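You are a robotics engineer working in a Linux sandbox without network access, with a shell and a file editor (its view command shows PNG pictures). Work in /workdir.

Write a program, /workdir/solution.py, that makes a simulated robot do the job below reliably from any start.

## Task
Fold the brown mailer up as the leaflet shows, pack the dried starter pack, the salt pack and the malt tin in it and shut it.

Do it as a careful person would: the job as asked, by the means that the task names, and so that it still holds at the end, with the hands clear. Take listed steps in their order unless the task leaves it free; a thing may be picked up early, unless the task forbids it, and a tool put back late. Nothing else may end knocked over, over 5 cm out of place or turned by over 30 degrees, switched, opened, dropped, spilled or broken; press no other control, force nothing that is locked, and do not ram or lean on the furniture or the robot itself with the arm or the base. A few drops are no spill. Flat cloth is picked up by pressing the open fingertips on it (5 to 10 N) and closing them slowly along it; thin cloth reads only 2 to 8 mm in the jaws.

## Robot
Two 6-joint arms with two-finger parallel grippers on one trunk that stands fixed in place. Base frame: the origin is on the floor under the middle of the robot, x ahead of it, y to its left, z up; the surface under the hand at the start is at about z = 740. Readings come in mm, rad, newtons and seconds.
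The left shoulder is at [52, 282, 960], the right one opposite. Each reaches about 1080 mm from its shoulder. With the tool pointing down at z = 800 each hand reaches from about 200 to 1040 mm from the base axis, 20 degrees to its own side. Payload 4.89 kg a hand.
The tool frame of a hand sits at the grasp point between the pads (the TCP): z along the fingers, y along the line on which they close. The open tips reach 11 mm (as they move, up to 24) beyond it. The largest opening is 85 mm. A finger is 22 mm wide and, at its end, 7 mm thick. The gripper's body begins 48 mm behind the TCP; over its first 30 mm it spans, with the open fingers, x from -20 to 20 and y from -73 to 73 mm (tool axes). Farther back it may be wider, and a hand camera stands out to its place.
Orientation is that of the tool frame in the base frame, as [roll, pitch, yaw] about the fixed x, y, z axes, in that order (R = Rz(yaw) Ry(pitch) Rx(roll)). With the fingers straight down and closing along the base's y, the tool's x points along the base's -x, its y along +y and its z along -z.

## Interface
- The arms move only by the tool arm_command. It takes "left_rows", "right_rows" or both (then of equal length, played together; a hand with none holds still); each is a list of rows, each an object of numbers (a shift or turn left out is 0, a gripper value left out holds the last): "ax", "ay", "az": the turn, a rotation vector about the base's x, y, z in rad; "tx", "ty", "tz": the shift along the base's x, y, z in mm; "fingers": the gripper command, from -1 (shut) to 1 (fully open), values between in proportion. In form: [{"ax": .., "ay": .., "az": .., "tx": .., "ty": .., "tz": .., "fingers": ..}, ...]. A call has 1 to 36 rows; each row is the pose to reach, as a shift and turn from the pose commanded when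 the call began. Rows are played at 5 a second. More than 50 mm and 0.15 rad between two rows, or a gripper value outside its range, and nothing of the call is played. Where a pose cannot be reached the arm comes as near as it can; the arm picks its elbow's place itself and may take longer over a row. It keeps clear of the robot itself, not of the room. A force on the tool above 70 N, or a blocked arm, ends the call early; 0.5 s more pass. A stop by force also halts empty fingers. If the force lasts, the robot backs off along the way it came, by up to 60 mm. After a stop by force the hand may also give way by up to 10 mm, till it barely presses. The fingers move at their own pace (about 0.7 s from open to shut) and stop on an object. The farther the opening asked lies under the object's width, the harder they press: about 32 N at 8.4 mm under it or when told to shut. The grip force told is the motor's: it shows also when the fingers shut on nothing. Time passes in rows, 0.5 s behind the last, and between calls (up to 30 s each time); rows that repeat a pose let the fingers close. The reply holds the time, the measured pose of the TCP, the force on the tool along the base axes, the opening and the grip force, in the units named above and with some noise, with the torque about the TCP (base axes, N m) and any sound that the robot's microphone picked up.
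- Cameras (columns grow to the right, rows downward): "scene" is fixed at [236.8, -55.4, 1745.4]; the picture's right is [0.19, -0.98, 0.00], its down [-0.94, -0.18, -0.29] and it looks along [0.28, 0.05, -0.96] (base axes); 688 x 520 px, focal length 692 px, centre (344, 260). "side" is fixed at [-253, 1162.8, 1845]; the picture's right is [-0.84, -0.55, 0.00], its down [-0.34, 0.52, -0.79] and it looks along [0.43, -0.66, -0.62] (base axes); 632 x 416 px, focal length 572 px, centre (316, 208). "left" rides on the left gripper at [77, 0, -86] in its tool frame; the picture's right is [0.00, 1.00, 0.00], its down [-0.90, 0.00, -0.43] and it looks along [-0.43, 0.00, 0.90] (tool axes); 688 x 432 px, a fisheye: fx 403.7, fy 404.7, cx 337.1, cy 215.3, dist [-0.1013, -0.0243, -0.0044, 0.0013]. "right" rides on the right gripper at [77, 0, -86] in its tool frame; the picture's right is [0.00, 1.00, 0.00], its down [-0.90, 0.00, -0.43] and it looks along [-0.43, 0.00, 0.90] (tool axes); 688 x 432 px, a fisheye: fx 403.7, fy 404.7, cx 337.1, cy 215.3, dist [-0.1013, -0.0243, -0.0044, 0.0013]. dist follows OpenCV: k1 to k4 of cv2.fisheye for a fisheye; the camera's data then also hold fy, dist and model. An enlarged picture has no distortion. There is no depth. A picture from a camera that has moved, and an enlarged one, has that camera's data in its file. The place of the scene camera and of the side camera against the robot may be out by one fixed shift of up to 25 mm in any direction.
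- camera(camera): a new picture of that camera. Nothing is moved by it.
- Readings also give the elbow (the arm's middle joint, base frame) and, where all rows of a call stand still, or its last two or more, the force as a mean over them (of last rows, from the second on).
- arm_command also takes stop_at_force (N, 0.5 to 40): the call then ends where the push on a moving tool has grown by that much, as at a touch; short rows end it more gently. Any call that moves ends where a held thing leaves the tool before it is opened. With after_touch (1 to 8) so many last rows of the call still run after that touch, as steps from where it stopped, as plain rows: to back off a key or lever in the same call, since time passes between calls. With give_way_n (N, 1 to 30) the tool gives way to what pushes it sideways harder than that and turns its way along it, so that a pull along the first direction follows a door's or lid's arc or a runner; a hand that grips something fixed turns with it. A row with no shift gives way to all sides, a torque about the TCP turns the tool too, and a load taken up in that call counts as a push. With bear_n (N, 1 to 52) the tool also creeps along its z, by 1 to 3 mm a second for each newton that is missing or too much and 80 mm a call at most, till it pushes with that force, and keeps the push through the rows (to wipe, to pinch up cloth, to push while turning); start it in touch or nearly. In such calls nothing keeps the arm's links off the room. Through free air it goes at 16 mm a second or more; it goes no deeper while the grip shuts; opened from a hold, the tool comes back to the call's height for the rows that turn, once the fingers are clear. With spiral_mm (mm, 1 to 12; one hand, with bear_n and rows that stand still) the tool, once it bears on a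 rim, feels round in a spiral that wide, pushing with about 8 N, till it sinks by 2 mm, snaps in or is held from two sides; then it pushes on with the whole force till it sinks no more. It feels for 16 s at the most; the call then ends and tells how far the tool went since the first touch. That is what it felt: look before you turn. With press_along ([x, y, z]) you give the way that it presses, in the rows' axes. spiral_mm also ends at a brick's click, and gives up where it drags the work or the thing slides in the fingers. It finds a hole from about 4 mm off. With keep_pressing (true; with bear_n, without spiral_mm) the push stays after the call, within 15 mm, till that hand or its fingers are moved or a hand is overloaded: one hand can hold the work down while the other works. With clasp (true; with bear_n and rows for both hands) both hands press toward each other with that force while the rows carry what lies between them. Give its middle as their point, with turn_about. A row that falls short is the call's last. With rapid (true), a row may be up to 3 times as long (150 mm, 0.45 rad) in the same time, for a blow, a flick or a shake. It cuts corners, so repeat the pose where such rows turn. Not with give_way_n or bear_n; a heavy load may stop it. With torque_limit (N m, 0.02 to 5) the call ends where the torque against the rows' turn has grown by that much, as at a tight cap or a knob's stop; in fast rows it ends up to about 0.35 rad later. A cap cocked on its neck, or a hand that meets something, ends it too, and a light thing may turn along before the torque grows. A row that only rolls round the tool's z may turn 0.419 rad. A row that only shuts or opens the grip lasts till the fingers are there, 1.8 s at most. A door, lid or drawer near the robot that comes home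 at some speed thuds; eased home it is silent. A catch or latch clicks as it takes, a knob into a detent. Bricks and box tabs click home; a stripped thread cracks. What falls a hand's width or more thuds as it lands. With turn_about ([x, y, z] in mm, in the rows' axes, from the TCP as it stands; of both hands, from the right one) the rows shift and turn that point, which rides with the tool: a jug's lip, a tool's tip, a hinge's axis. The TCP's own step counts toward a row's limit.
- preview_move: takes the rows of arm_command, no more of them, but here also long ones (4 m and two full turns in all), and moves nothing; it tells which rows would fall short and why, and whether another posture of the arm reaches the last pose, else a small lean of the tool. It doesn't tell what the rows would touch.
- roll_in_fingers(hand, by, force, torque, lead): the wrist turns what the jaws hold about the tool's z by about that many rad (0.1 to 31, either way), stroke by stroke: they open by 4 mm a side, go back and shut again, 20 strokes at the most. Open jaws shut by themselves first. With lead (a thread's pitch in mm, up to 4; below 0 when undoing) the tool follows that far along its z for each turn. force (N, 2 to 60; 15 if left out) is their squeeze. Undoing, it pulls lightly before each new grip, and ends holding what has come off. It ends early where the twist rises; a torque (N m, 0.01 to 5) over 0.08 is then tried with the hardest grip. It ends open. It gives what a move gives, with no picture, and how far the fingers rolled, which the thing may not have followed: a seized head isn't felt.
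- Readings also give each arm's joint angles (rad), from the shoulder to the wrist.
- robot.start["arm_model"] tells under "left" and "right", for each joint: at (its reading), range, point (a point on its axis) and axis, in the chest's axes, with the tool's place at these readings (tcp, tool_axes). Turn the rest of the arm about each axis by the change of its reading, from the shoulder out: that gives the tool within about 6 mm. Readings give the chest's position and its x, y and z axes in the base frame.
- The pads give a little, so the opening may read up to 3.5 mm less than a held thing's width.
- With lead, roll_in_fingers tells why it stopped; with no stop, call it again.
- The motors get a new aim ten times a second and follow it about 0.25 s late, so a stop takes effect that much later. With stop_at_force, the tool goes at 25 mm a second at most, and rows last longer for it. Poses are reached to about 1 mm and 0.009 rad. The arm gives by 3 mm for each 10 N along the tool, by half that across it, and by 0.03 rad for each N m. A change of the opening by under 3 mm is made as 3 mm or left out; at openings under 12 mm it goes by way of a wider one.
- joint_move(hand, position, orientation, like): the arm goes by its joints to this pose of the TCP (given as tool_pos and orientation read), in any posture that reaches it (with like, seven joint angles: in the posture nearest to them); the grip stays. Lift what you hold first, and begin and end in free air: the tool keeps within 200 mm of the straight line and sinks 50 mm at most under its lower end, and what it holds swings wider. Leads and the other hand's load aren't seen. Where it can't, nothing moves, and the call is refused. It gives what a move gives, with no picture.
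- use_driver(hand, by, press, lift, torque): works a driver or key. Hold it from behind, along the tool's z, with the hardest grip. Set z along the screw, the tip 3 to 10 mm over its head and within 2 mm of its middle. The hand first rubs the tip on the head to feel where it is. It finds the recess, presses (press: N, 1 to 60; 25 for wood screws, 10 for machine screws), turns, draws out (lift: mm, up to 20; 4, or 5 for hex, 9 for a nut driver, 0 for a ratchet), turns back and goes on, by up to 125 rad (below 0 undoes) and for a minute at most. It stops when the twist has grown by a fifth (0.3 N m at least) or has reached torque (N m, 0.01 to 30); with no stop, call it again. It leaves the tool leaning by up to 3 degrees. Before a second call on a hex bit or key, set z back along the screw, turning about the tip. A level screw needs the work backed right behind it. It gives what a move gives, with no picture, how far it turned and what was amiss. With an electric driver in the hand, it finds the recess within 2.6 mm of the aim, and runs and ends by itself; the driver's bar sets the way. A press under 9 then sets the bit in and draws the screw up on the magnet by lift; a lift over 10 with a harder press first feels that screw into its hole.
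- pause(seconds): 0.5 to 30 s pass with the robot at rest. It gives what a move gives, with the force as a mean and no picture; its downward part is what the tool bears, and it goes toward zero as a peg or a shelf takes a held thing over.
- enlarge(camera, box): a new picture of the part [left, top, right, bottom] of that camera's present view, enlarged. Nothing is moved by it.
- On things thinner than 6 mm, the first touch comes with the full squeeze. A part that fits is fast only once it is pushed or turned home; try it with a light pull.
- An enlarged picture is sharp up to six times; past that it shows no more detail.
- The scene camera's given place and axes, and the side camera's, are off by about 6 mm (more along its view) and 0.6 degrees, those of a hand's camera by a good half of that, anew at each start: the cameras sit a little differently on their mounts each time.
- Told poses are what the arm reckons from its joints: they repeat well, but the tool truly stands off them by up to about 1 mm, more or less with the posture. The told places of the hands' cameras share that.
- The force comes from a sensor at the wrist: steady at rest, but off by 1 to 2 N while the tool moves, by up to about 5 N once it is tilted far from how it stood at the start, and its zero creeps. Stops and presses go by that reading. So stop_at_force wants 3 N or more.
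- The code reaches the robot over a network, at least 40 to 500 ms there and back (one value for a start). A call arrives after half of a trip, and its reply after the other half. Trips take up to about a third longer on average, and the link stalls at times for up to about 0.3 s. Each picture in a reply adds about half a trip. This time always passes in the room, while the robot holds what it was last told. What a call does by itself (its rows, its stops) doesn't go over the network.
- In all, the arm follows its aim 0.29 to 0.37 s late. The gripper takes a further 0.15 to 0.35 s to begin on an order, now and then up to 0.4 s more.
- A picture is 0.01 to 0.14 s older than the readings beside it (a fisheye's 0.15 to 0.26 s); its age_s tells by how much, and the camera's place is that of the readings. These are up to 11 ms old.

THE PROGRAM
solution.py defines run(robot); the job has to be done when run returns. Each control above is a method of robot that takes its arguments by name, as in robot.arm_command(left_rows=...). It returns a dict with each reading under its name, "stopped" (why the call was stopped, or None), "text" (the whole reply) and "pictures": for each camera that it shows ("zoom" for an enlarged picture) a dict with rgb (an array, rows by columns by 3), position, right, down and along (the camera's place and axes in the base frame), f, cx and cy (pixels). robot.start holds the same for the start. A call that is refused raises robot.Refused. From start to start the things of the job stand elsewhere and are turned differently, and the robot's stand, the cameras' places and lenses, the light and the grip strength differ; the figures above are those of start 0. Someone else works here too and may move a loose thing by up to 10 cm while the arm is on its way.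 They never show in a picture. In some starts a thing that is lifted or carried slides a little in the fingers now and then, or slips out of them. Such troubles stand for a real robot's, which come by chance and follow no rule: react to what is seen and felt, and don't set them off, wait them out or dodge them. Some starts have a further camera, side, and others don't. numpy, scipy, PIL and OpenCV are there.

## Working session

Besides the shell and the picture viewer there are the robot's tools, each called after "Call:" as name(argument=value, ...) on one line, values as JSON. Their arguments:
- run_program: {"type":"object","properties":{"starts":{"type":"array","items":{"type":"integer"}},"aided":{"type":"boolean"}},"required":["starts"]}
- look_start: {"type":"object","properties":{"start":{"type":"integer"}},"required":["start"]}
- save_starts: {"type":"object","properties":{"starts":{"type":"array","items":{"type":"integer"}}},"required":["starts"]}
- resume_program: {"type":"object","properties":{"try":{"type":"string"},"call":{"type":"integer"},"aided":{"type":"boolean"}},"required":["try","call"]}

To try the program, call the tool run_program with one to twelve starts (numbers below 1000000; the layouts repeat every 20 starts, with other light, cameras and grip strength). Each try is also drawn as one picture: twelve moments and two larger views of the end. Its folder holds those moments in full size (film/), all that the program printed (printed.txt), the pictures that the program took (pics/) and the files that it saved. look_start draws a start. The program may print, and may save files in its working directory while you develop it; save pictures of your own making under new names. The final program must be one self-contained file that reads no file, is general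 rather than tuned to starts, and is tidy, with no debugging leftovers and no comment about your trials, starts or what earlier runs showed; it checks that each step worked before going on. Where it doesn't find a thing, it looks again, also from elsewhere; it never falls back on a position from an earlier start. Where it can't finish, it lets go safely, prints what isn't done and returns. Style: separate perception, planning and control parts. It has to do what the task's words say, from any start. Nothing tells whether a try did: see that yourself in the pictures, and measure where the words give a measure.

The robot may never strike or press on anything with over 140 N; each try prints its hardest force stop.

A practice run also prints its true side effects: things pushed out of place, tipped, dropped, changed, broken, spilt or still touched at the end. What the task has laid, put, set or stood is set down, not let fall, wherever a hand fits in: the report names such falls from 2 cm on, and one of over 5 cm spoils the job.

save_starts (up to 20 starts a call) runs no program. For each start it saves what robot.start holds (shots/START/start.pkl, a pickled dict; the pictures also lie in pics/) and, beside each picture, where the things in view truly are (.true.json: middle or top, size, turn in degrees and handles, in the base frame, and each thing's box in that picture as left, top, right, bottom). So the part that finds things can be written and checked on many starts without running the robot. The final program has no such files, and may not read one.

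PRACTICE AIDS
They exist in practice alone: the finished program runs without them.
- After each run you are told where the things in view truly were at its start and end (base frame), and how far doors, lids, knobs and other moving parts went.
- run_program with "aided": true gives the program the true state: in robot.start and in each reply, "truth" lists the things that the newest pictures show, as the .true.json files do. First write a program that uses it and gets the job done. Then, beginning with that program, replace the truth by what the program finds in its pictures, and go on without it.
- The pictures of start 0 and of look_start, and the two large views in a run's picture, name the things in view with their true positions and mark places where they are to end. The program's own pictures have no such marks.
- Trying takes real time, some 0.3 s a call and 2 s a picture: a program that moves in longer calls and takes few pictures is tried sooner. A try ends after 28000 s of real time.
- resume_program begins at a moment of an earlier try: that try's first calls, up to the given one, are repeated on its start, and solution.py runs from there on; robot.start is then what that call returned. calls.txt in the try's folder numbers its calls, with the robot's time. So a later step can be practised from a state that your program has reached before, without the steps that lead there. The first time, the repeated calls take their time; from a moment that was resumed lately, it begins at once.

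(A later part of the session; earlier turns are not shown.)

View /workdir/view/a.png

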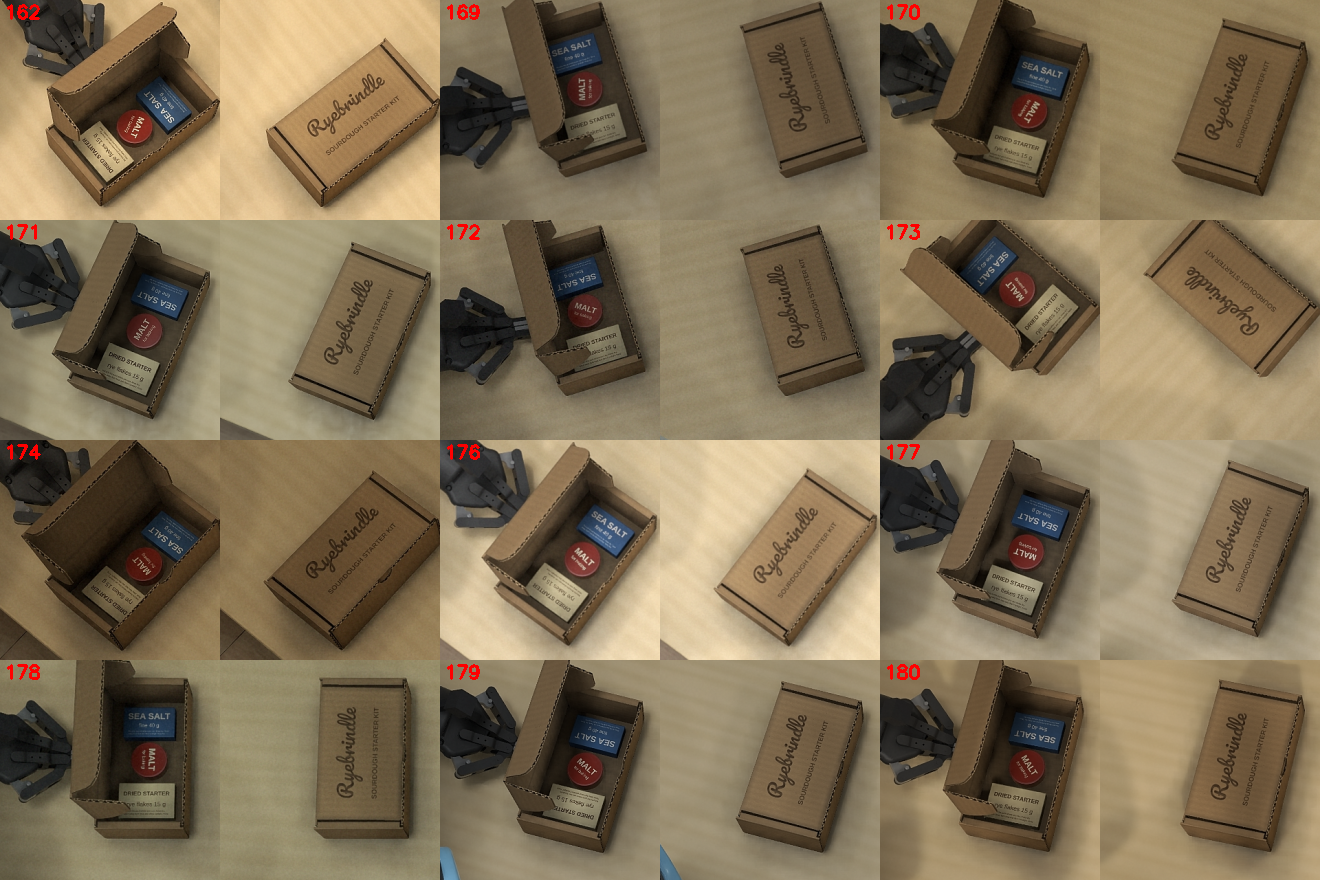

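View /workdir/runs/060_start180/film.png

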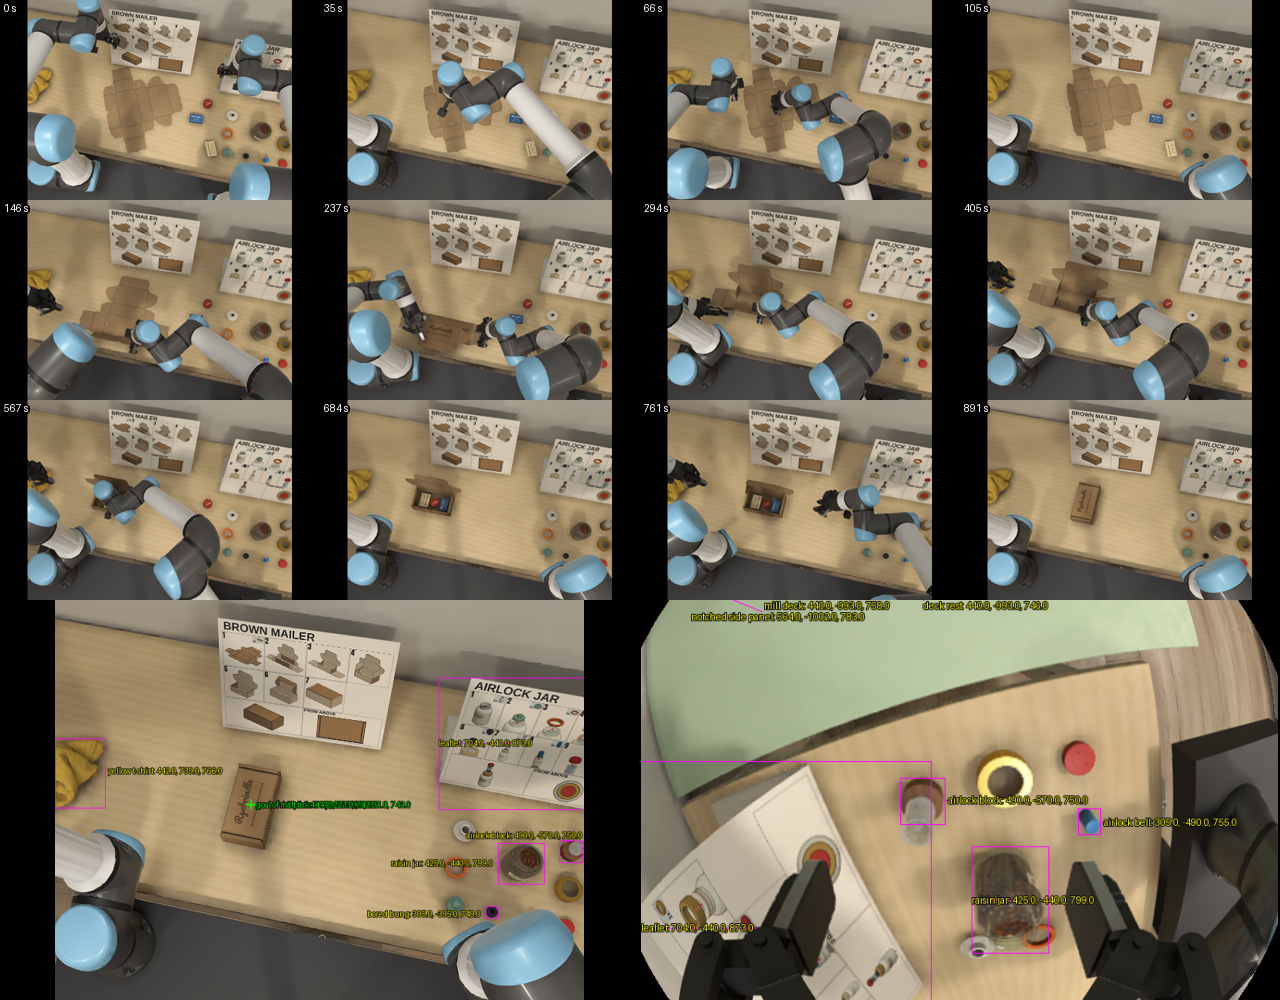

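```bash
cd /workdir; cmp solution.py runs/sol_060.py && echo same; sed -n 1,20p solution.py; grep -n -i -E "trial|debug|todo|truth|open\(|pickle|start [0-9]|earlier run|layout" solution.py; grep -n "print(" solution.py; awk 'length>150' solution.py | wc -l; python3 - <<'E'
import ast,re
s=open('solution.py').read(); t=ast.parse(s)
names=[n.name for n in ast.walk(t) if isinstance(n,(ast.FunctionDef,ast.ClassDef))]+[x.id for n in t.body if isinstance(n,ast.Assign) for g in n.targets for x in ast.walk(g) if isinstance(x,ast.Name)]
print('unused:',[n for n in names if len(re.findall(r'\b'+n+r'\b',s))<2 and not n.startswith('__')])
E
```

```text
same
"""Folds a flat mailer blank into a box, packs three things in it and shuts its lid."""

import re
from contextlib import suppress
from itertools import product

import cv2
import numpy as np
from scipy import ndimage, sparse
from scipy.sparse.csgraph import dijkstra
from scipy.spatial.transform import Rotation

# ======================================================================================
# Geometry: small helpers, the gripper and the mailer (mm and degrees throughout)
# ======================================================================================

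U, V, UP = np.eye(3)
SIDE = {"left": -1, "right": 1}
OTHER = {"left": "right", "right": "left"}

1545:            print(f"{self.steps[0][0]}: {reason}")
1592:                print(f"{self.steps[0][0]}: {reason}")
1841:        print("The mailer is folded, packed and shut.")
1843:        print(f"Stopped: {trouble}. Not done: {'; '.join(name for name, _ in job.steps) or 'clearing the hands'}.")
1847:            print(f"The hands could not be taken clear: {trouble}.")
0
unused: ['run']
```

Call:
run_program(starts=[181,182,183,184,185,186,187,188,315,189,190,191], aided=false)

```text
start 181: the program ran to its end; ended at 843 s after 430 calls; force stops 0; side effects: none; picture: runs/061_start181/film.png
truly, at the start (base frame, mm): brown mailer middle [558.0, 77.0, 741.0], turned 34.0 degrees; dried starter pack middle [604.0, -110.0, 748.0], turned 169.0 degrees; brown mailer inside top [556.0, 80.0, 743.0], turned 34.0 degrees; salt pack middle [504.0, -219.0, 748.0], turned -39.0 degrees; malt tin middle [591.0, -244.0, 748.0], turned 177.0 degrees; leaflet middle [804.0, -540.0, 873.0], turned -90.0 degrees; lid disc middle [590.0, -410.0, 750.0], turned -90.0 degrees; brown mailer right back ear middle [605.0, 207.0, 741.0], turned to 0.0 degrees (shut 90.0, open 0.0); brown mailer right lid wing middle [552.0, 270.0, 741.0], turned to 0.0 degrees (shut 90.0, open 0.0); brown mailer right wall top middle [688.0, 166.0, 741.0], turned to -0.0 degrees (shut 90.0, open 0.0); brown mailer right inner wall middle [716.0, 184.0, 741.0], turned to -0.0 degrees (shut 90.0, open 0.0); brown mailer right outer wall middle [660.0, 147.0, 741.0], turned to -0.0 degrees (shut 90.0, open 0.0); raisin jar middle [525.0, -540.0, 799.0], turned -90.0 degrees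; jar seal middle [495.0, -400.0, 745.0], turned -90.0 degrees; brown mailer back wall middle [512.0, 144.0, 741.0], turned to -0.0 degrees (shut 90.0, open 0.0); brown mailer lid middle [466.0, 211.0, 741.0], turned to -0.0 degrees (shut 90.0, open 0.0)
truly, at the end (base frame, mm): brown mailer middle [425.0, 220.0, 741.0], turned 0.0 degrees; dried starter pack middle [373.0, 217.0, 751.0], turned -89.0 degrees; brown mailer inside top [425.0, 224.0, 743.0], turned 0.0 degrees; salt pack middle [477.0, 217.0, 751.0], turned 90.0 degrees; malt tin middle [426.0, 217.0, 751.0], turned -94.0 degrees; airlock bell middle [405.0, -590.0, 755.0], turned -90.0 degrees; raisin jar middle [525.0, -540.0, 799.0], turned -90.0 degrees; airlock block middle [590.0, -670.0, 750.0], turned -90.0 degrees; bored bung middle [405.0, -495.0, 749.0], turned -90.0 degrees; stoneware weight middle [405.0, -410.0, 752.0], turned -90.0 degrees; jar seal middle [495.0, -400.0, 745.0], turned -90.0 degrees; lid disc middle [590.0, -410.0, 750.0], turned -90.0 degrees; leaflet middle [804.0, -540.0, 873.0], turned -90.0 degrees
truly, parts that move: brown mailer right back ear turns from 90 (shut) to 0 (open) degrees: 0 at the start, -3.2 to 148.4 on the way, 89.5 at the end; brown mailer right lid wing turns from 90 (shut) to 0 (open) degrees: 0 at the start, 0 to 158.2 on the way, 90.2 at the end; brown mailer right wall top turns from 90 (shut) to 0 (open) degrees: -0 at the start, -0.6 to 99.2 on the way, 94 at the end; brown mailer right inner wall turns from 90 (shut) to 0 (open) degrees: -0 at the start, -0 to 108.9 on the way, 85.3 at the end; brown mailer right outer wall turns from 90 (shut) to 0 (open) degrees: -0 at the start, -0.3 to 90.4 on the way, 89.6 at the end; brown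 mailer back wall turns from 90 (shut) to 0 (open) degrees: -0 at the start, -0 to 91.3 on the way, 91.1 at the end; brown mailer lid turns from 90 (shut) to 0 (open) degrees: -0 at the start, -2.4 to 91.1 on the way, 91.1 at the end; brown mailer tuck flap turns from 90 (shut) to 0 (open) degrees: -0 at the start, -0.7 to 115.5 on the way, 88.4 at the end
The mailer is folded, packed and shut.

start 182: the program ran to its end; ended at 958 s after 449 calls; force stops 1, the hardest at 70 N; side effects: none; picture: runs/061_start182/film.png
truly, at the start (base frame, mm): brown mailer middle [294.0, 229.0, 741.0], turned -82.0 degrees; dried starter pack middle [270.0, -150.0, 748.0], turned 84.0 degrees; brown mailer inside top [298.0, 230.0, 743.0], turned -82.0 degrees; salt pack middle [517.0, 30.0, 748.0], turned -13.0 degrees; malt tin middle [402.0, -20.0, 748.0], turned 114.0 degrees; brown mailer left lid wing middle [440.0, 356.0, 741.0], turned to 0.0 degrees (shut 90.0, open 0.0); leaflet middle [766.0, 174.0, 873.0], turned -91.0 degrees; brown mailer right lid wing middle [470.0, 150.0, 741.0], turned to 0.0 degrees (shut 90.0, open 0.0); lid disc middle [490.0, -260.0, 750.0], turned -90.0 degrees; brown mailer tuck flap middle [531.0, 264.0, 741.0], turned to -0.0 degrees (shut 90.0, open 0.0); yellow t-shirt middle [442.0, 789.0, 766.0], its own corners (two of the hem, then the upper outer ends) [[460.0, 781.0, 741.0], [426.0, 840.0, 741.0], [404.0, 876.0, 745.0], [508.0, 716.0, 741.0]], the middle of its top edge [442.0, 904.0, 741.0], 24% lying open; brown mailer right back ear middle [390.0, 130.0, 741.0], turned to 0.0 degrees (shut 90.0, open 0.0); brown mailer right inner wall middle [322.0, 40.0, 741.0], turned to -0.0 degrees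 (shut 90.0, open 0.0); brown mailer left back ear middle [358.0, 352.0, 741.0], turned to 0.0 degrees (shut 90.0, open 0.0); jar seal middle [395.0, -250.0, 745.0], turned -90.0 degrees; brown mailer lid middle [455.0, 253.0, 741.0], turned to -0.0 degrees (shut 90.0, open 0.0)
truly, at the end (base frame, mm): brown mailer middle [457.0, 219.0, 741.0], turned 0.0 degrees; dried starter pack middle [407.0, 218.0, 751.0], turned 90.0 degrees; brown mailer inside top [457.0, 223.0, 743.0], turned 0.0 degrees; salt pack middle [509.0, 219.0, 751.0], turned 90.0 degrees; malt tin middle [459.0, 217.0, 751.0], turned -153.0 degrees; airlock block middle [490.0, -520.0, 750.0], turned -90.0 degrees; raisin jar middle [425.0, -390.0, 799.0], turned -90.0 degrees; yellow t-shirt middle [442.0, 789.0, 766.0], its own corners (two of the hem, then the upper outer ends) [[460.0, 781.0, 741.0], [426.0, 840.0, 741.0], [404.0, 876.0, 745.0], [508.0, 716.0, 741.0]], the middle of its top edge [442.0, 904.0, 741.0], 24% lying open; airlock bell middle [305.0, -440.0, 755.0], turned -90.0 degrees; mill deck middle [440.0, -943.0, 758.0], turned -90.0 degrees; deck rest middle [440.0, -943.0, 746.0], turned -90.0 degrees; notched side panel middle [564.0, -952.0, 783.0], turned -90.0 degrees; plain back panel middle [600.0, -952.0, 783.0], turned -90.0 degrees; leaflet middle [704.0, -390.0, 873.0], turned -90.0 degrees; notched side panel middle [636.0, -952.0, 783.0], turned -90.0 degrees; panel rack middle [600.0, -952.0, 750.0], turned -90.0 degrees
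truly, parts that move: brown mailer left lid wing turns from 90 (shut) to 0 (open) degrees: 0 at the start, -1.3 to 157.9 on the way, 90.4 at the end; brown mailer right lid wing turns from 90 (shut) to 0 (open) degrees: 0 at the start, 0 to 159.1 on the way, 91.3 at the end; brown mailer tuck flap turns from 90 (shut) to 0 (open) degrees: -0 at the start, -0.9 to 116.5 on the way, 88.4 at the end; brown mailer right back ear turns from 90 (shut) to 0 (open) degrees: 0 at the start, -3.3 to 149.5 on the way, 89.5 at the end; brown mailer right inner wall turns from 90 (shut) to 0 (open) degrees: -0 at the start, -0 to 109.4 on the way, 85.7 at the end; brown mailer left back ear turns from 90 (shut) to 0 (open) degrees: 0 at the start, -1.1 to 148.5 on the way, 89.5 at the end; brown mailer lid turns from 90 (shut) to 0 (open) degrees: -0 at the start, -2.3 to 91.2 on the way, 91.2 at the end; brown mailer right wall top turns from 90 (shut) to 0 (open) degrees: -0 at the start, -0.7 to 98.2 on the way, 93.6 at the end
raising the front and back walls: the right hand was stopped: stopped in row 4 (right hand): the force on the tool passed its limit at 70 N (the readings are from after the stop); the commanded pose is now the measured one
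The mailer is folded, packed and shut.

start 183: the program ran to its end; ended at 846 s after 440 calls; force stops 0; side effects: none; picture: runs/061_start183/film.png
truly, at the start (base frame, mm): brown mailer middle [460.0, 281.0, 741.0], turned 1.0 degrees; dried starter pack middle [476.0, -79.0, 748.0], turned 37.0 degrees; brown mailer inside top [460.0, 285.0, 743.0], turned 1.0 degrees; salt pack middle [432.0, 39.0, 748.0], turned -177.0 degrees; malt tin middle [509.0, -169.0, 748.0], turned 22.0 degrees; brown mailer right back ear middle [572.0, 362.0, 741.0], turned to 0.0 degrees (shut 90.0, open 0.0); brown mailer right outer wall middle [584.0, 282.0, 741.0], turned to -0.0 degrees (shut 90.0, open 0.0); brown mailer right wall top middle [618.0, 282.0, 741.0], turned to -0.0 degrees (shut 90.0, open 0.0); brown mailer back wall middle [459.0, 363.0, 741.0], turned to -0.0 degrees (shut 90.0, open 0.0); brown mailer right inner wall middle [651.0, 283.0, 741.0], turned to -0.0 degrees (shut 90.0, open 0.0); brown mailer right front ear middle [573.0, 201.0, 741.0], turned to -0.0 degrees (shut 90.0, open 0.0); lid disc middle [590.0, -260.0, 750.0], turned -90.0 degrees; brown mailer right lid wing middle [563.0, 444.0, 741.0], turned to 0.0 degrees (shut 90.0, open 0.0); brown mailer front wall middle [461.0, 199.0, 741.0], turned to 0.0 degrees (shut 90.0, open 0.0); jar seal middle [495.0, -250.0, 745.0], turned -90.0 degrees; brown mailer lid middle [458.0, 443.0, 741.0], turned to -0.0 degrees (shut 90.0, open 0.0)
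truly, at the end (base frame, mm): brown mailer middle [416.0, 216.0, 741.0], turned 0.0 degrees; dried starter pack middle [368.0, 218.0, 751.0], turned 89.0 degrees; brown mailer inside top [416.0, 220.0, 743.0], turned 0.0 degrees; salt pack middle [470.0, 216.0, 751.0], turned -90.0 degrees; airlock bell middle [405.0, -440.0, 755.0], turned -90.0 degrees; airlock block middle [590.0, -520.0, 750.0], turned -90.0 degrees; raisin jar middle [525.0, -390.0, 799.0], turned -90.0 degrees; mill deck middle [540.0, -943.0, 758.0], turned -90.0 degrees; deck rest middle [540.0, -943.0, 746.0], turned -90.0 degrees; bored bung middle [405.0, -345.0, 749.0], turned -90.0 degrees; yellow t-shirt middle [542.0, 789.0, 766.0], its own corners (two of the hem, then the upper outer ends) [[560.0, 781.0, 741.0], [526.0, 840.0, 741.0], [504.0, 876.0, 745.0], [608.0, 716.0, 741.0]], the middle of its top edge [542.0, 904.0, 741.0], 24% lying open
truly, parts that move: brown mailer right back ear turns from 90 (shut) to 0 (open) degrees: 0 at the start, -3.1 to 148.9 on the way, 89.5 at the end; brown mailer right outer wall turns from 90 (shut) to 0 (open) degrees: -0 at the start, -0 to 90.4 on the way, 89.6 at the end; brown mailer right wall top turns from 90 (shut) to 0 (open) degrees: -0 at the start, -0.6 to 99 on the way, 93.2 at the end; brown mailer back wall turns from 90 (shut) to 0 (open) degrees: -0 at the start, -0 to 91.3 on the way, 91.1 at the end; brown mailer right inner wall turns from 90 (shut) to 0 (open) degrees: -0 at the start, -0 to 109.2 on the way, 86.1 at the end; brown mailer right front ear turns from 90 (shut) to 0 (open) degrees: -0 at the start, -18.2 to 154.2 on the way, 89.4 at the end; brown mailer right lid wing turns from 90 (shut) to 0 (open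) degrees: 0 at the start, 0 to 160.3 on the way, 91.1 at the end; brown mailer front wall turns from 90 (shut) to 0 (open) degrees: 0 at the start, 0 to 144.5 on the way, 89.3 at the end
The mailer is folded, packed and shut.

start 184: the program ran to its end; ended at 851 s after 435 calls; force stops 0; side effects: none; picture: runs/061_start184/film.png
truly, at the start (base frame, mm): brown mailer middle [382.0, 115.0, 741.0], turned -25.0 degrees; dried starter pack middle [330.0, -101.0, 748.0], turned 0.0 degrees; brown mailer inside top [384.0, 119.0, 743.0], turned -25.0 degrees; salt pack middle [487.0, -98.0, 748.0], turned 31.0 degrees; malt tin middle [594.0, -118.0, 748.0], turned -118.0 degrees; leaflet middle [754.0, -440.0, 873.0], turned -90.0 degrees; lid disc middle [540.0, -310.0, 750.0], turned -90.0 degrees; raisin jar middle [475.0, -440.0, 799.0], turned -90.0 degrees; leaflet middle [797.0, 129.0, 873.0], turned -93.0 degrees; jar seal middle [445.0, -300.0, 745.0], turned -90.0 degrees; brown mailer right lid wing middle [546.0, 218.0, 741.0], turned to 0.0 degrees (shut 90.0, open 0.0); brown mailer tuck flap middle [484.0, 332.0, 741.0], turned to -0.0 degrees (shut 90.0, open 0.0); stoneware weight middle [355.0, -310.0, 752.0], turned -90.0 degrees; airlock block middle [540.0, -570.0, 750.0], turned -90.0 degrees; brown mailer lid middle [451.0, 262.0, 741.0], turned to -0.0 degrees (shut 90.0, open 0.0); bored bung middle [355.0, -395.0, 749.0], turned -90.0 degrees
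truly, at the end (base frame, mm): brown mailer middle [434.0, 220.0, 741.0], turned 0.0 degrees; dried starter pack middle [383.0, 221.0, 751.0], turned 86.0 degrees; brown mailer inside top [434.0, 224.0, 743.0], turned 0.0 degrees; salt pack middle [488.0, 219.0, 751.0], turned 90.0 degrees; malt tin middle [437.0, 218.0, 751.0], turned -27.0 degrees; airlock block middle [540.0, -570.0, 750.0], turned -90.0 degrees; raisin jar middle [475.0, -440.0, 799.0], turned -90.0 degrees; airlock bell middle [355.0, -490.0, 755.0], turned -90.0 degrees; bored bung middle [355.0, -395.0, 749.0], turned -90.0 degrees; yellow t-shirt middle [492.0, 739.0, 766.0], its own corners (two of the hem, then the upper outer ends) [[510.0, 731.0, 741.0], [476.0, 790.0, 741.0], [454.0, 826.0, 745.0], [558.0, 666.0, 741.0]], the middle of its top edge [492.0, 854.0, 741.0], 24% lying open; mill deck middle [490.0, -993.0, 758.0], turned -90.0 degrees; leaflet middle [754.0, -440.0, 873.0], turned -90.0 degrees; deck rest middle [490.0, -993.0, 746.0], turned -90.0 degrees
truly, parts that move: brown mailer right lid wing turns from 90 (shut) to 0 (open) degrees: 0 at the start, 0 to 161.6 on the way, 92.4 at the end; brown mailer tuck flap turns from 90 (shut) to 0 (open) degrees: -0 at the start, -0.9 to 116.9 on the way, 88.1 at the end; brown mailer lid turns from 90 (shut) to 0 (open) degrees: -0 at the start, -2.7 to 91.5 on the way, 91.5 at the end; brown mailer right inner wall turns from 90 (shut) to 0 (open) degrees: -0 at the start, -0 to 109.6 on the way, 85.4 at the end; brown mailer right front ear turns from 90 (shut) to 0 (open) degrees: -0 at the start, -18.7 to 157.4 on the way, 89.4 at the end; brown mailer right wall top turns from 90 (shut) to 0 (open) degrees: -0 at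 the start, -0.7 to 99.2 on the way, 93.9 at the end; brown mailer left lid wing turns from 90 (shut) to 0 (open) degrees: 0 at the start, -1.3 to 159.3 on the way, 90.9 at the end; brown mailer back wall turns from 90 (shut) to 0 (open) degrees: -0 at the start, -0 to 91.3 on the way, 91.2 at the end
The mailer is folded, packed and shut.

start 185: the program ran to its end; ended at 927 s after 439 calls; force stops 0; side effects: none; picture: runs/061_start185/film.png
truly, at the start (base frame, mm): brown mailer middle [415.0, 243.0, 741.0], turned -15.0 degrees; dried starter pack middle [334.0, -53.0, 748.0], turned 18.0 degrees; brown mailer inside top [416.0, 247.0, 743.0], turned -15.0 degrees; salt pack middle [523.0, -31.0, 748.0], turned 23.0 degrees; malt tin middle [300.0, 48.0, 748.0], turned 123.0 degrees; lid disc middle [540.0, -210.0, 750.0], turned -90.0 degrees; jar seal middle [445.0, -200.0, 745.0], turned -90.0 degrees; brown mailer tuck flap middle [475.0, 475.0, 741.0], turned to -0.0 degrees (shut 90.0, open 0.0); brown mailer right lid wing middle [557.0, 374.0, 741.0], turned to 0.0 degrees (shut 90.0, open 0.0); raisin jar middle [475.0, -340.0, 799.0], turned -90.0 degrees; brown mailer lid middle [456.0, 401.0, 741.0], turned to -0.0 degrees (shut 90.0, open 0.0); stoneware weight middle [355.0, -210.0, 752.0], turned -90.0 degrees; leaflet middle [754.0, -340.0, 873.0], turned -90.0 degrees; brown mailer right back ear middle [544.0, 293.0, 741.0], turned to 0.0 degrees (shut 90.0, open 0.0); brown mailer back wall middle [436.0, 323.0, 741.0], turned to -0.0 degrees (shut 90.0, open 0.0); bored bung middle [355.0, -295.0, 749.0], turned -90.0 degrees
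truly, at the end (base frame, mm): brown mailer middle [457.0, 217.0, 741.0], turned 1.0 degrees; dried starter pack middle [407.0, 216.0, 751.0], turned 91.0 degrees; brown mailer inside top [457.0, 221.0, 743.0], turned 1.0 degrees; salt pack middle [510.0, 218.0, 751.0], turned 91.0 degrees; malt tin middle [460.0, 217.0, 751.0], turned -147.0 degrees; airlock block middle [540.0, -470.0, 750.0], turned -90.0 degrees; mill deck middle [490.0, -893.0, 758.0], turned -90.0 degrees; airlock bell middle [355.0, -390.0, 755.0], turned -90.0 degrees; notched side panel middle [614.0, -902.0, 783.0], turned -90.0 degrees; yellow t-shirt middle [492.0, 839.0, 766.0], its own corners (two of the hem, then the upper outer ends) [[510.0, 831.0, 741.0], [476.0, 890.0, 741.0], [454.0, 926.0, 745.0], [558.0, 766.0, 741.0]], the middle of its top edge [492.0, 954.0, 741.0], 24% lying open; raisin jar middle [475.0, -340.0, 799.0], turned -90.0 degrees; plain back panel middle [650.0, -902.0, 783.0], turned -90.0 degrees; notched side panel middle [686.0, -902.0, 783.0], turned -90.0 degrees; panel rack middle [650.0, -902.0, 750.0], turned -90.0 degrees
truly, parts that move: brown mailer tuck flap turns from 90 (shut) to 0 (open) degrees: -0 at the start, -0.5 to 114.9 on the way, 89.5 at the end; brown mailer right lid wing turns from 90 (shut) to 0 (open) degrees: 0 at the start, 0 to 161.1 on the way, 92.5 at the end; brown mailer lid turns from 90 (shut) to 0 (open) degrees: -0 at the start, -3 to 90.1 on the way, 90.1 at the end; brown mailer right back ear turns from 90 (shut) to 0 (open) degrees: 0 at the start, -3.2 to 150.5 on the way, 89.5 at the end; brown mailer back wall turns from 90 (shut) to 0 (open) degrees: -0 at the start, -0 to 91.3 on the way, 91.1 at the end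; brown mailer right front ear turns from 90 (shut) to 0 (open) degrees: -0 at the start, -14.8 to 155.6 on the way, 89.4 at the end; brown mailer right inner wall turns from 90 (shut) to 0 (open) degrees: -0 at the start, -0 to 108.8 on the way, 85.4 at the end; brown mailer front wall turns from 90 (shut) to 0 (open) degrees: 0 at the start, 0 to 143.5 on the way, 89.3 at the end
The mailer is folded, packed and shut.

start 186: the program ran to its end; ended at 911 s after 448 calls; force stops 0; side effects: none; picture: runs/061_start186/film.png
truly, at the start (base frame, mm): brown mailer middle [461.0, 383.0, 741.0], turned -62.0 degrees; dried starter pack middle [340.0, 77.0, 748.0], turned 114.0 degrees; brown mailer inside top [464.0, 385.0, 743.0], turned -62.0 degrees; salt pack middle [504.0, -16.0, 748.0], turned 157.0 degrees; malt tin middle [607.0, -55.0, 748.0], turned -163.0 degrees; brown mailer left back ear middle [479.0, 521.0, 741.0], turned to 0.0 degrees (shut 90.0, open 0.0); brown mailer left lid wing middle [555.0, 552.0, 741.0], turned to 0.0 degrees (shut 90.0, open 0.0); brown mailer left outer wall middle [402.0, 493.0, 741.0], turned to -0.0 degrees (shut 90.0, open 0.0); brown mailer left wall top middle [386.0, 522.0, 741.0], turned to -0.0 degrees (shut 90.0, open 0.0); brown mailer left inner wall middle [371.0, 551.0, 741.0], turned to -0.0 degrees (shut 90.0, open 0.0); brown mailer back wall middle [533.0, 422.0, 741.0], turned to -0.0 degrees (shut 90.0, open 0.0); brown mailer lid middle [604.0, 460.0, 741.0], turned to -0.0 degrees (shut 90.0, open 0.0); brown mailer left front ear middle [337.0, 444.0, 741.0], turned to -0.0 degrees (shut 90.0, open 0.0); brown mailer tuck flap middle [672.0, 497.0, 741.0], turned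 to -0.0 degrees (shut 90.0, open 0.0); brown mailer front wall middle [389.0, 345.0, 741.0], turned to 0.0 degrees (shut 90.0, open 0.0); brown mailer right lid wing middle [653.0, 368.0, 741.0], turned to 0.0 degrees (shut 90.0, open 0.0)
truly, at the end (base frame, mm): brown mailer middle [456.0, 220.0, 741.0], turned 0.0 degrees; salt pack middle [510.0, 220.0, 751.0], turned -89.0 degrees; malt tin middle [459.0, 218.0, 751.0], turned -72.0 degrees; airlock block middle [590.0, -470.0, 750.0], turned -90.0 degrees; mill deck middle [540.0, -892.0, 758.0], turned -90.0 degrees; airlock bell middle [405.0, -390.0, 755.0], turned -90.0 degrees; raisin jar middle [525.0, -340.0, 799.0], turned -90.0 degrees; notched side panel middle [664.0, -902.0, 783.0], turned -90.0 degrees; yellow t-shirt middle [542.0, 839.0, 766.0], its own corners (two of the hem, then the upper outer ends) [[560.0, 832.0, 741.0], [526.0, 890.0, 741.0], [504.0, 926.0, 745.0], [608.0, 766.0, 741.0]], the middle of its top edge [541.0, 954.0, 741.0], 24% lying open; plain back panel middle [700.0, -902.0, 783.0], turned -90.0 degrees
truly, parts that move: brown mailer left back ear turns from 90 (shut) to 0 (open) degrees: 0 at the start, -1.1 to 150.1 on the way, 89.5 at the end; brown mailer left lid wing turns from 90 (shut) to 0 (open) degrees: 0 at the start, -1.4 to 160.2 on the way, 90.7 at the end; brown mailer left outer wall turns from 90 (shut) to 0 (open) degrees: -0 at the start, -0 to 90.4 on the way, 89.6 at the end; brown mailer left wall top turns from 90 (shut) to 0 (open) degrees: -0 at the start, -0 to 99.2 on the way, 94.4 at the end; brown mailer left inner wall turns from 90 (shut) to 0 (open) degrees: -0 at the start, -0 to 109.8 on the way, 84.9 at the end; brown mailer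 back wall turns from 90 (shut) to 0 (open) degrees: -0 at the start, -0 to 91.3 on the way, 91.1 at the end; brown mailer lid turns from 90 (shut) to 0 (open) degrees: -0 at the start, -2.8 to 91.5 on the way, 91.5 at the end; brown mailer left front ear turns from 90 (shut) to 0 (open) degrees: -0 at the start, -17.7 to 157 on the way, 89.4 at the end
The mailer is folded, packed and shut.

start 187: the program ran to its end; ended at 947 s after 439 calls; force stops 0; side effects: none; picture: runs/061_start187/film.png
truly, at the start (base frame, mm): brown mailer middle [346.0, 205.0, 741.0], turned -56.0 degrees; dried starter pack middle [537.0, -163.0, 748.0], turned 2.0 degrees; brown mailer inside top [350.0, 207.0, 743.0], turned -56.0 degrees; salt pack middle [309.0, -123.0, 748.0], turned -22.0 degrees; malt tin middle [446.0, -111.0, 748.0], turned 141.0 degrees; leaflet middle [704.0, -440.0, 873.0], turned -90.0 degrees; leaflet middle [737.0, 30.0, 873.0], turned -96.0 degrees; brown mailer tuck flap middle [544.0, 340.0, 741.0], turned to -0.0 degrees (shut 90.0, open 0.0); lid disc middle [490.0, -310.0, 750.0], turned -90.0 degrees; brown mailer lid middle [481.0, 297.0, 741.0], turned to -0.0 degrees (shut 90.0, open 0.0); brown mailer right lid wing middle [539.0, 210.0, 741.0], turned to 0.0 degrees (shut 90.0, open 0.0); brown mailer left lid wing middle [422.0, 383.0, 741.0], turned to 0.0 degrees (shut 90.0, open 0.0); jar seal middle [395.0, -300.0, 745.0], turned -90.0 degrees; raisin jar middle [425.0, -440.0, 799.0], turned -90.0 degrees; brown mailer right inner wall middle [454.0, 47.0, 741.0], turned to -0.0 degrees (shut 90.0, open 0.0); brown mailer back wall middle [414.0, 251.0, 741.0], turned to -0.0 degrees (shut 90.0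, open 0.0)
truly, at the end (base frame, mm): brown mailer middle [431.0, 219.0, 741.0], turned 0.0 degrees; dried starter pack middle [380.0, 217.0, 751.0], turned 90.0 degrees; brown mailer inside top [431.0, 223.0, 743.0], turned 0.0 degrees; salt pack middle [486.0, 218.0, 751.0], turned 90.0 degrees; malt tin middle [434.0, 218.0, 751.0], turned -129.0 degrees; airlock block middle [490.0, -570.0, 750.0], turned -90.0 degrees; raisin jar middle [425.0, -440.0, 799.0], turned -90.0 degrees; airlock bell middle [305.0, -490.0, 755.0], turned -90.0 degrees; yellow t-shirt middle [442.0, 739.0, 766.0], its own corners (two of the hem, then the upper outer ends) [[460.0, 731.0, 741.0], [426.0, 790.0, 741.0], [404.0, 826.0, 745.0], [508.0, 666.0, 741.0]], the middle of its top edge [442.0, 854.0, 741.0], 24% lying open; leaflet middle [704.0, -440.0, 873.0], turned -90.0 degrees; bored bung middle [305.0, -395.0, 749.0], turned -90.0 degrees; mill deck middle [440.0, -993.0, 758.0], turned -90.0 degrees; deck rest middle [440.0, -993.0, 746.0], turned -90.0 degrees; notched side panel middle [564.0, -1002.0, 783.0], turned -90.0 degrees
truly, parts that move: brown mailer tuck flap turns from 90 (shut) to 0 (open) degrees: -0 at the start, -0.5 to 114.2 on the way, 89.2 at the end; brown mailer lid turns from 90 (shut) to 0 (open) degrees: -0 at the start, -2.3 to 90.4 on the way, 90.4 at the end; brown mailer right lid wing turns from 90 (shut) to 0 (open) degrees: 0 at the start, 0 to 158.9 on the way, 90.9 at the end; brown mailer left lid wing turns from 90 (shut) to 0 (open) degrees: 0 at the start, -1.3 to 158.9 on the way, 91.1 at the end; brown mailer right inner wall turns from 90 (shut) to 0 (open) degrees: -0 at the start, -0 to 106.8 on the way, 85.6 at the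 end; brown mailer back wall turns from 90 (shut) to 0 (open) degrees: -0 at the start, -0 to 91.3 on the way, 91.1 at the end; brown mailer right wall top turns from 90 (shut) to 0 (open) degrees: -0 at the start, -0.6 to 98.9 on the way, 93.7 at the end; brown mailer left back ear turns from 90 (shut) to 0 (open) degrees: 0 at the start, -1.2 to 151 on the way, 89.5 at the end
The mailer is folded, packed and shut.

start 188: the program ran to its end; ended at 987 s after 458 calls; force stops 0; side effects: none; picture: runs/061_start188/film.png
truly, at the start (base frame, mm): brown mailer middle [497.0, 163.0, 741.0], turned 115.0 degrees; dried starter pack middle [432.0, -210.0, 748.0], turned -78.0 degrees; brown mailer inside top [493.0, 161.0, 743.0], turned 115.0 degrees; salt pack middle [678.0, -174.0, 748.0], turned -174.0 degrees; malt tin middle [585.0, -119.0, 748.0], turned 95.0 degrees; leaflet middle [854.0, -440.0, 873.0], turned -90.0 degrees; lid disc middle [640.0, -310.0, 750.0], turned -90.0 degrees; raisin jar middle [575.0, -440.0, 799.0], turned -90.0 degrees; brown mailer front wall middle [571.0, 198.0, 741.0], turned to 0.0 degrees (shut 90.0, open 0.0); jar seal middle [545.0, -300.0, 745.0], turned -90.0 degrees; brown mailer left front ear middle [618.0, 95.0, 741.0], turned to -0.0 degrees (shut 90.0, open 0.0); brown mailer left outer wall middle [550.0, 50.0, 741.0], turned to -0.0 degrees (shut 90.0, open 0.0); brown mailer back wall middle [423.0, 127.0, 741.0], turned to -0.0 degrees (shut 90.0, open 0.0); brown mailer right front ear middle [521.0, 299.0, 741.0], turned to -0.0 degrees (shut 90.0, open 0.0); brown mailer right outer wall middle [444.0, 275.0, 741.0], turned to -0.0 degrees (shut 90.0, open 0.0); brown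 mailer left wall top middle [565.0, 20.0, 741.0], turned to -0.0 degrees (shut 90.0, open 0.0)
truly, at the end (base frame, mm): brown mailer middle [457.0, 221.0, 741.0], turned 1.0 degrees; dried starter pack middle [407.0, 219.0, 751.0], turned 91.0 degrees; brown mailer inside top [457.0, 225.0, 743.0], turned 1.0 degrees; salt pack middle [509.0, 221.0, 751.0], turned -89.0 degrees; malt tin middle [460.0, 219.0, 751.0], turned -169.0 degrees; airlock bell middle [455.0, -490.0, 755.0], turned -90.0 degrees; raisin jar middle [575.0, -440.0, 799.0], turned -90.0 degrees; airlock block middle [640.0, -570.0, 750.0], turned -90.0 degrees; bored bung middle [455.0, -395.0, 749.0], turned -90.0 degrees
truly, parts that move: brown mailer front wall turns from 90 (shut) to 0 (open) degrees: 0 at the start, 0 to 147.4 on the way, 89.3 at the end; brown mailer left front ear turns from 90 (shut) to 0 (open) degrees: -0 at the start, -26.1 to 155.9 on the way, 89.4 at the end; brown mailer left outer wall turns from 90 (shut) to 0 (open) degrees: -0 at the start, -0 to 90.4 on the way, 89.6 at the end; brown mailer back wall turns from 90 (shut) to 0 (open) degrees: -0 at the start, -0 to 91.3 on the way, 91.2 at the end; brown mailer right front ear turns from 90 (shut) to 0 (open) degrees: -0 at the start, -26.1 to 159.4 on the way, 89.4 at the end; brown mailer right outer wall turns from 90 (shut) to 0 (open) degrees: -0 at the start, -0 to 90.4 on the way, 89.6 at the end; brown mailer left wall top turns from 90 (shut) to 0 (open) degrees: -0 at the start, -0 to 99.4 on the way, 93.4 at the end; brown mailer left inner wall turns from 90 (shut) to 0 (open) degrees: -0 at the start, -0 to 110.5 on the way, 85.9 at the end
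raising the front and back walls: the right hand fell 13 mm short
The mailer is folded, packed and shut.

start 315: the program ran to its end; ended at 855 s after 421 calls; force stops 0; side effects: none; picture: runs/061_start315/film.png
truly, at the start (base frame, mm): brown mailer middle [438.0, 126.0, 741.0], turned -105.0 degrees; dried starter pack middle [510.0, -120.0, 748.0], turned 171.0 degrees; brown mailer inside top [442.0, 125.0, 743.0], turned -105.0 degrees; salt pack middle [635.0, -127.0, 748.0], turned 94.0 degrees; malt tin middle [382.0, -257.0, 748.0], turned 127.0 degrees; brown mailer left lid wing middle [623.0, 183.0, 741.0], turned to 0.0 degrees (shut 90.0, open 0.0); brown mailer left back ear middle [546.0, 213.0, 741.0], turned to 0.0 degrees (shut 90.0, open 0.0); brown mailer lid middle [595.0, 83.0, 741.0], turned to -0.0 degrees (shut 90.0, open 0.0); leaflet middle [849.0, 69.0, 873.0], turned -87.0 degrees; brown mailer tuck flap middle [669.0, 62.0, 741.0], turned to -0.0 degrees (shut 90.0, open 0.0); brown mailer back wall middle [517.0, 104.0, 741.0], turned to -0.0 degrees (shut 90.0, open 0.0); brown mailer left wall top middle [480.0, 278.0, 741.0], turned to -0.0 degrees (shut 90.0, open 0.0); brown mailer left outer wall middle [471.0, 245.0, 741.0], turned to -0.0 degrees (shut 90.0, open 0.0); brown mailer left inner wall middle [489.0, 310.0, 741.0], turned to -0.0 degrees (shut 90.0, open 0.0); lid disc middle [590.0, -360.0, 750.0], turned -90.0 degrees; jar seal middle [495.0, -350.0, 745.0], turned -90.0 degrees
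truly, at the end (base frame, mm): brown mailer middle [434.0, 219.0, 741.0], turned 0.0 degrees; dried starter pack middle [412.0, 214.0, 751.0], turned -90.0 degrees; brown mailer inside top [434.0, 223.0, 743.0], turned 0.0 degrees; salt pack middle [458.0, 218.0, 751.0], turned -91.0 degrees; malt tin middle [438.0, 219.0, 768.0], turned -144.0 degrees; airlock bell middle [405.0, -540.0, 755.0], turned -90.0 degrees; raisin jar middle [525.0, -490.0, 799.0], turned -90.0 degrees; airlock block middle [590.0, -620.0, 750.0], turned -90.0 degrees; bored bung middle [405.0, -445.0, 749.0], turned -90.0 degrees; stoneware weight middle [405.0, -360.0, 752.0], turned -90.0 degrees; jar seal middle [495.0, -350.0, 745.0], turned -90.0 degrees; lid disc middle [590.0, -360.0, 750.0], turned -90.0 degrees
truly, parts that move: brown mailer left lid wing turns from 90 (shut) to 0 (open) degrees: 0 at the start, -1.4 to 160.1 on the way, 91.2 at the end; brown mailer left back ear turns from 90 (shut) to 0 (open) degrees: 0 at the start, -1.1 to 148.1 on the way, 89.5 at the end; brown mailer lid turns from 90 (shut) to 0 (open) degrees: -0 at the start, -2.4 to 91.4 on the way, 91.4 at the end; brown mailer tuck flap turns from 90 (shut) to 0 (open) degrees: -0 at the start, -0.4 to 115.7 on the way, 88.1 at the end; brown mailer back wall turns from 90 (shut) to 0 (open) degrees: -0 at the start, -0 to 91.3 on the way, 91.1 at the end; brown mailer left wall top turns from 90 (shut) to 0 (open) degrees: -0 at the start, -0 to 99.2 on the way, 94.3 at the end; brown mailer left outer wall turns from 90 (shut) to 0 (open) degrees: -0 at the start, -0 to 90.4 on the way, 89.6 at the end; brown mailer left inner wall turns from 90 (shut) to 0 (open) degrees: -0 at the start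, -0 to 109.7 on the way, 85 at the end
The mailer is folded, packed and shut.

start 189: the program ran to its end; ended at 907 s after 445 calls; force stops 0; side effects: none; picture: runs/061_start189/film.png
truly, at the start (base frame, mm): brown mailer middle [447.0, 167.0, 741.0], turned -5.0 degrees; dried starter pack middle [365.0, -16.0, 748.0], turned -142.0 degrees; brown mailer inside top [448.0, 171.0, 743.0], turned -5.0 degrees; salt pack middle [590.0, -28.0, 748.0], turned 178.0 degrees; malt tin middle [457.0, -138.0, 748.0], turned -106.0 degrees; brown mailer right lid wing middle [567.0, 319.0, 741.0], turned to 0.0 degrees (shut 90.0, open 0.0); brown mailer right back ear middle [567.0, 236.0, 741.0], turned to 0.0 degrees (shut 90.0, open 0.0); leaflet middle [797.0, 151.0, 873.0], turned -84.0 degrees; brown mailer lid middle [463.0, 329.0, 741.0], turned to -0.0 degrees (shut 90.0, open 0.0); brown mailer right wall top middle [605.0, 152.0, 741.0], turned to -0.0 degrees (shut 90.0, open 0.0); brown mailer right outer wall middle [571.0, 155.0, 741.0], turned to -0.0 degrees (shut 90.0, open 0.0); brown mailer right inner wall middle [637.0, 149.0, 741.0], turned to -0.0 degrees (shut 90.0, open 0.0); brown mailer back wall middle [455.0, 249.0, 741.0], turned to -0.0 degrees (shut 90.0, open 0.0); brown mailer tuck flap middle [470.0, 405.0, 741.0], turned to -0.0 degrees (shut 90.0, open 0.0); brown mailer right front ear middle [552.0, 76.0, 741.0], turned to -0.0 degrees (shut 90.0, open 0.0); brown mailer left lid wing middle [359.0, 338.0, 741.0], turned to 0.0 degrees (shut 90.0, open 0.0)
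truly, at the end (base frame, mm): brown mailer middle [456.0, 220.0, 741.0], turned 0.0 degrees; dried starter pack middle [414.0, 222.0, 751.0], turned -95.0 degrees; brown mailer inside top [456.0, 224.0, 743.0], turned 0.0 degrees; salt pack middle [510.0, 222.0, 751.0], turned -89.0 degrees; malt tin middle [460.0, 222.0, 751.0], turned -14.0 degrees; airlock block middle [540.0, -570.0, 750.0], turned -90.0 degrees; raisin jar middle [475.0, -440.0, 799.0], turned -90.0 degrees; airlock bell middle [355.0, -490.0, 755.0], turned -90.0 degrees; bored bung middle [355.0, -395.0, 749.0], turned -90.0 degrees; yellow t-shirt middle [492.0, 739.0, 766.0], its own corners (two of the hem, then the upper outer ends) [[510.0, 731.0, 741.0], [476.0, 790.0, 741.0], [454.0, 826.0, 745.0], [558.0, 666.0, 741.0]], the middle of its top edge [492.0, 854.0, 741.0], 24% lying open; mill deck middle [490.0, -993.0, 758.0], turned -90.0 degrees; leaflet middle [754.0, -440.0, 873.0], turned -90.0 degrees; deck rest middle [490.0, -993.0, 746.0], turned -90.0 degrees
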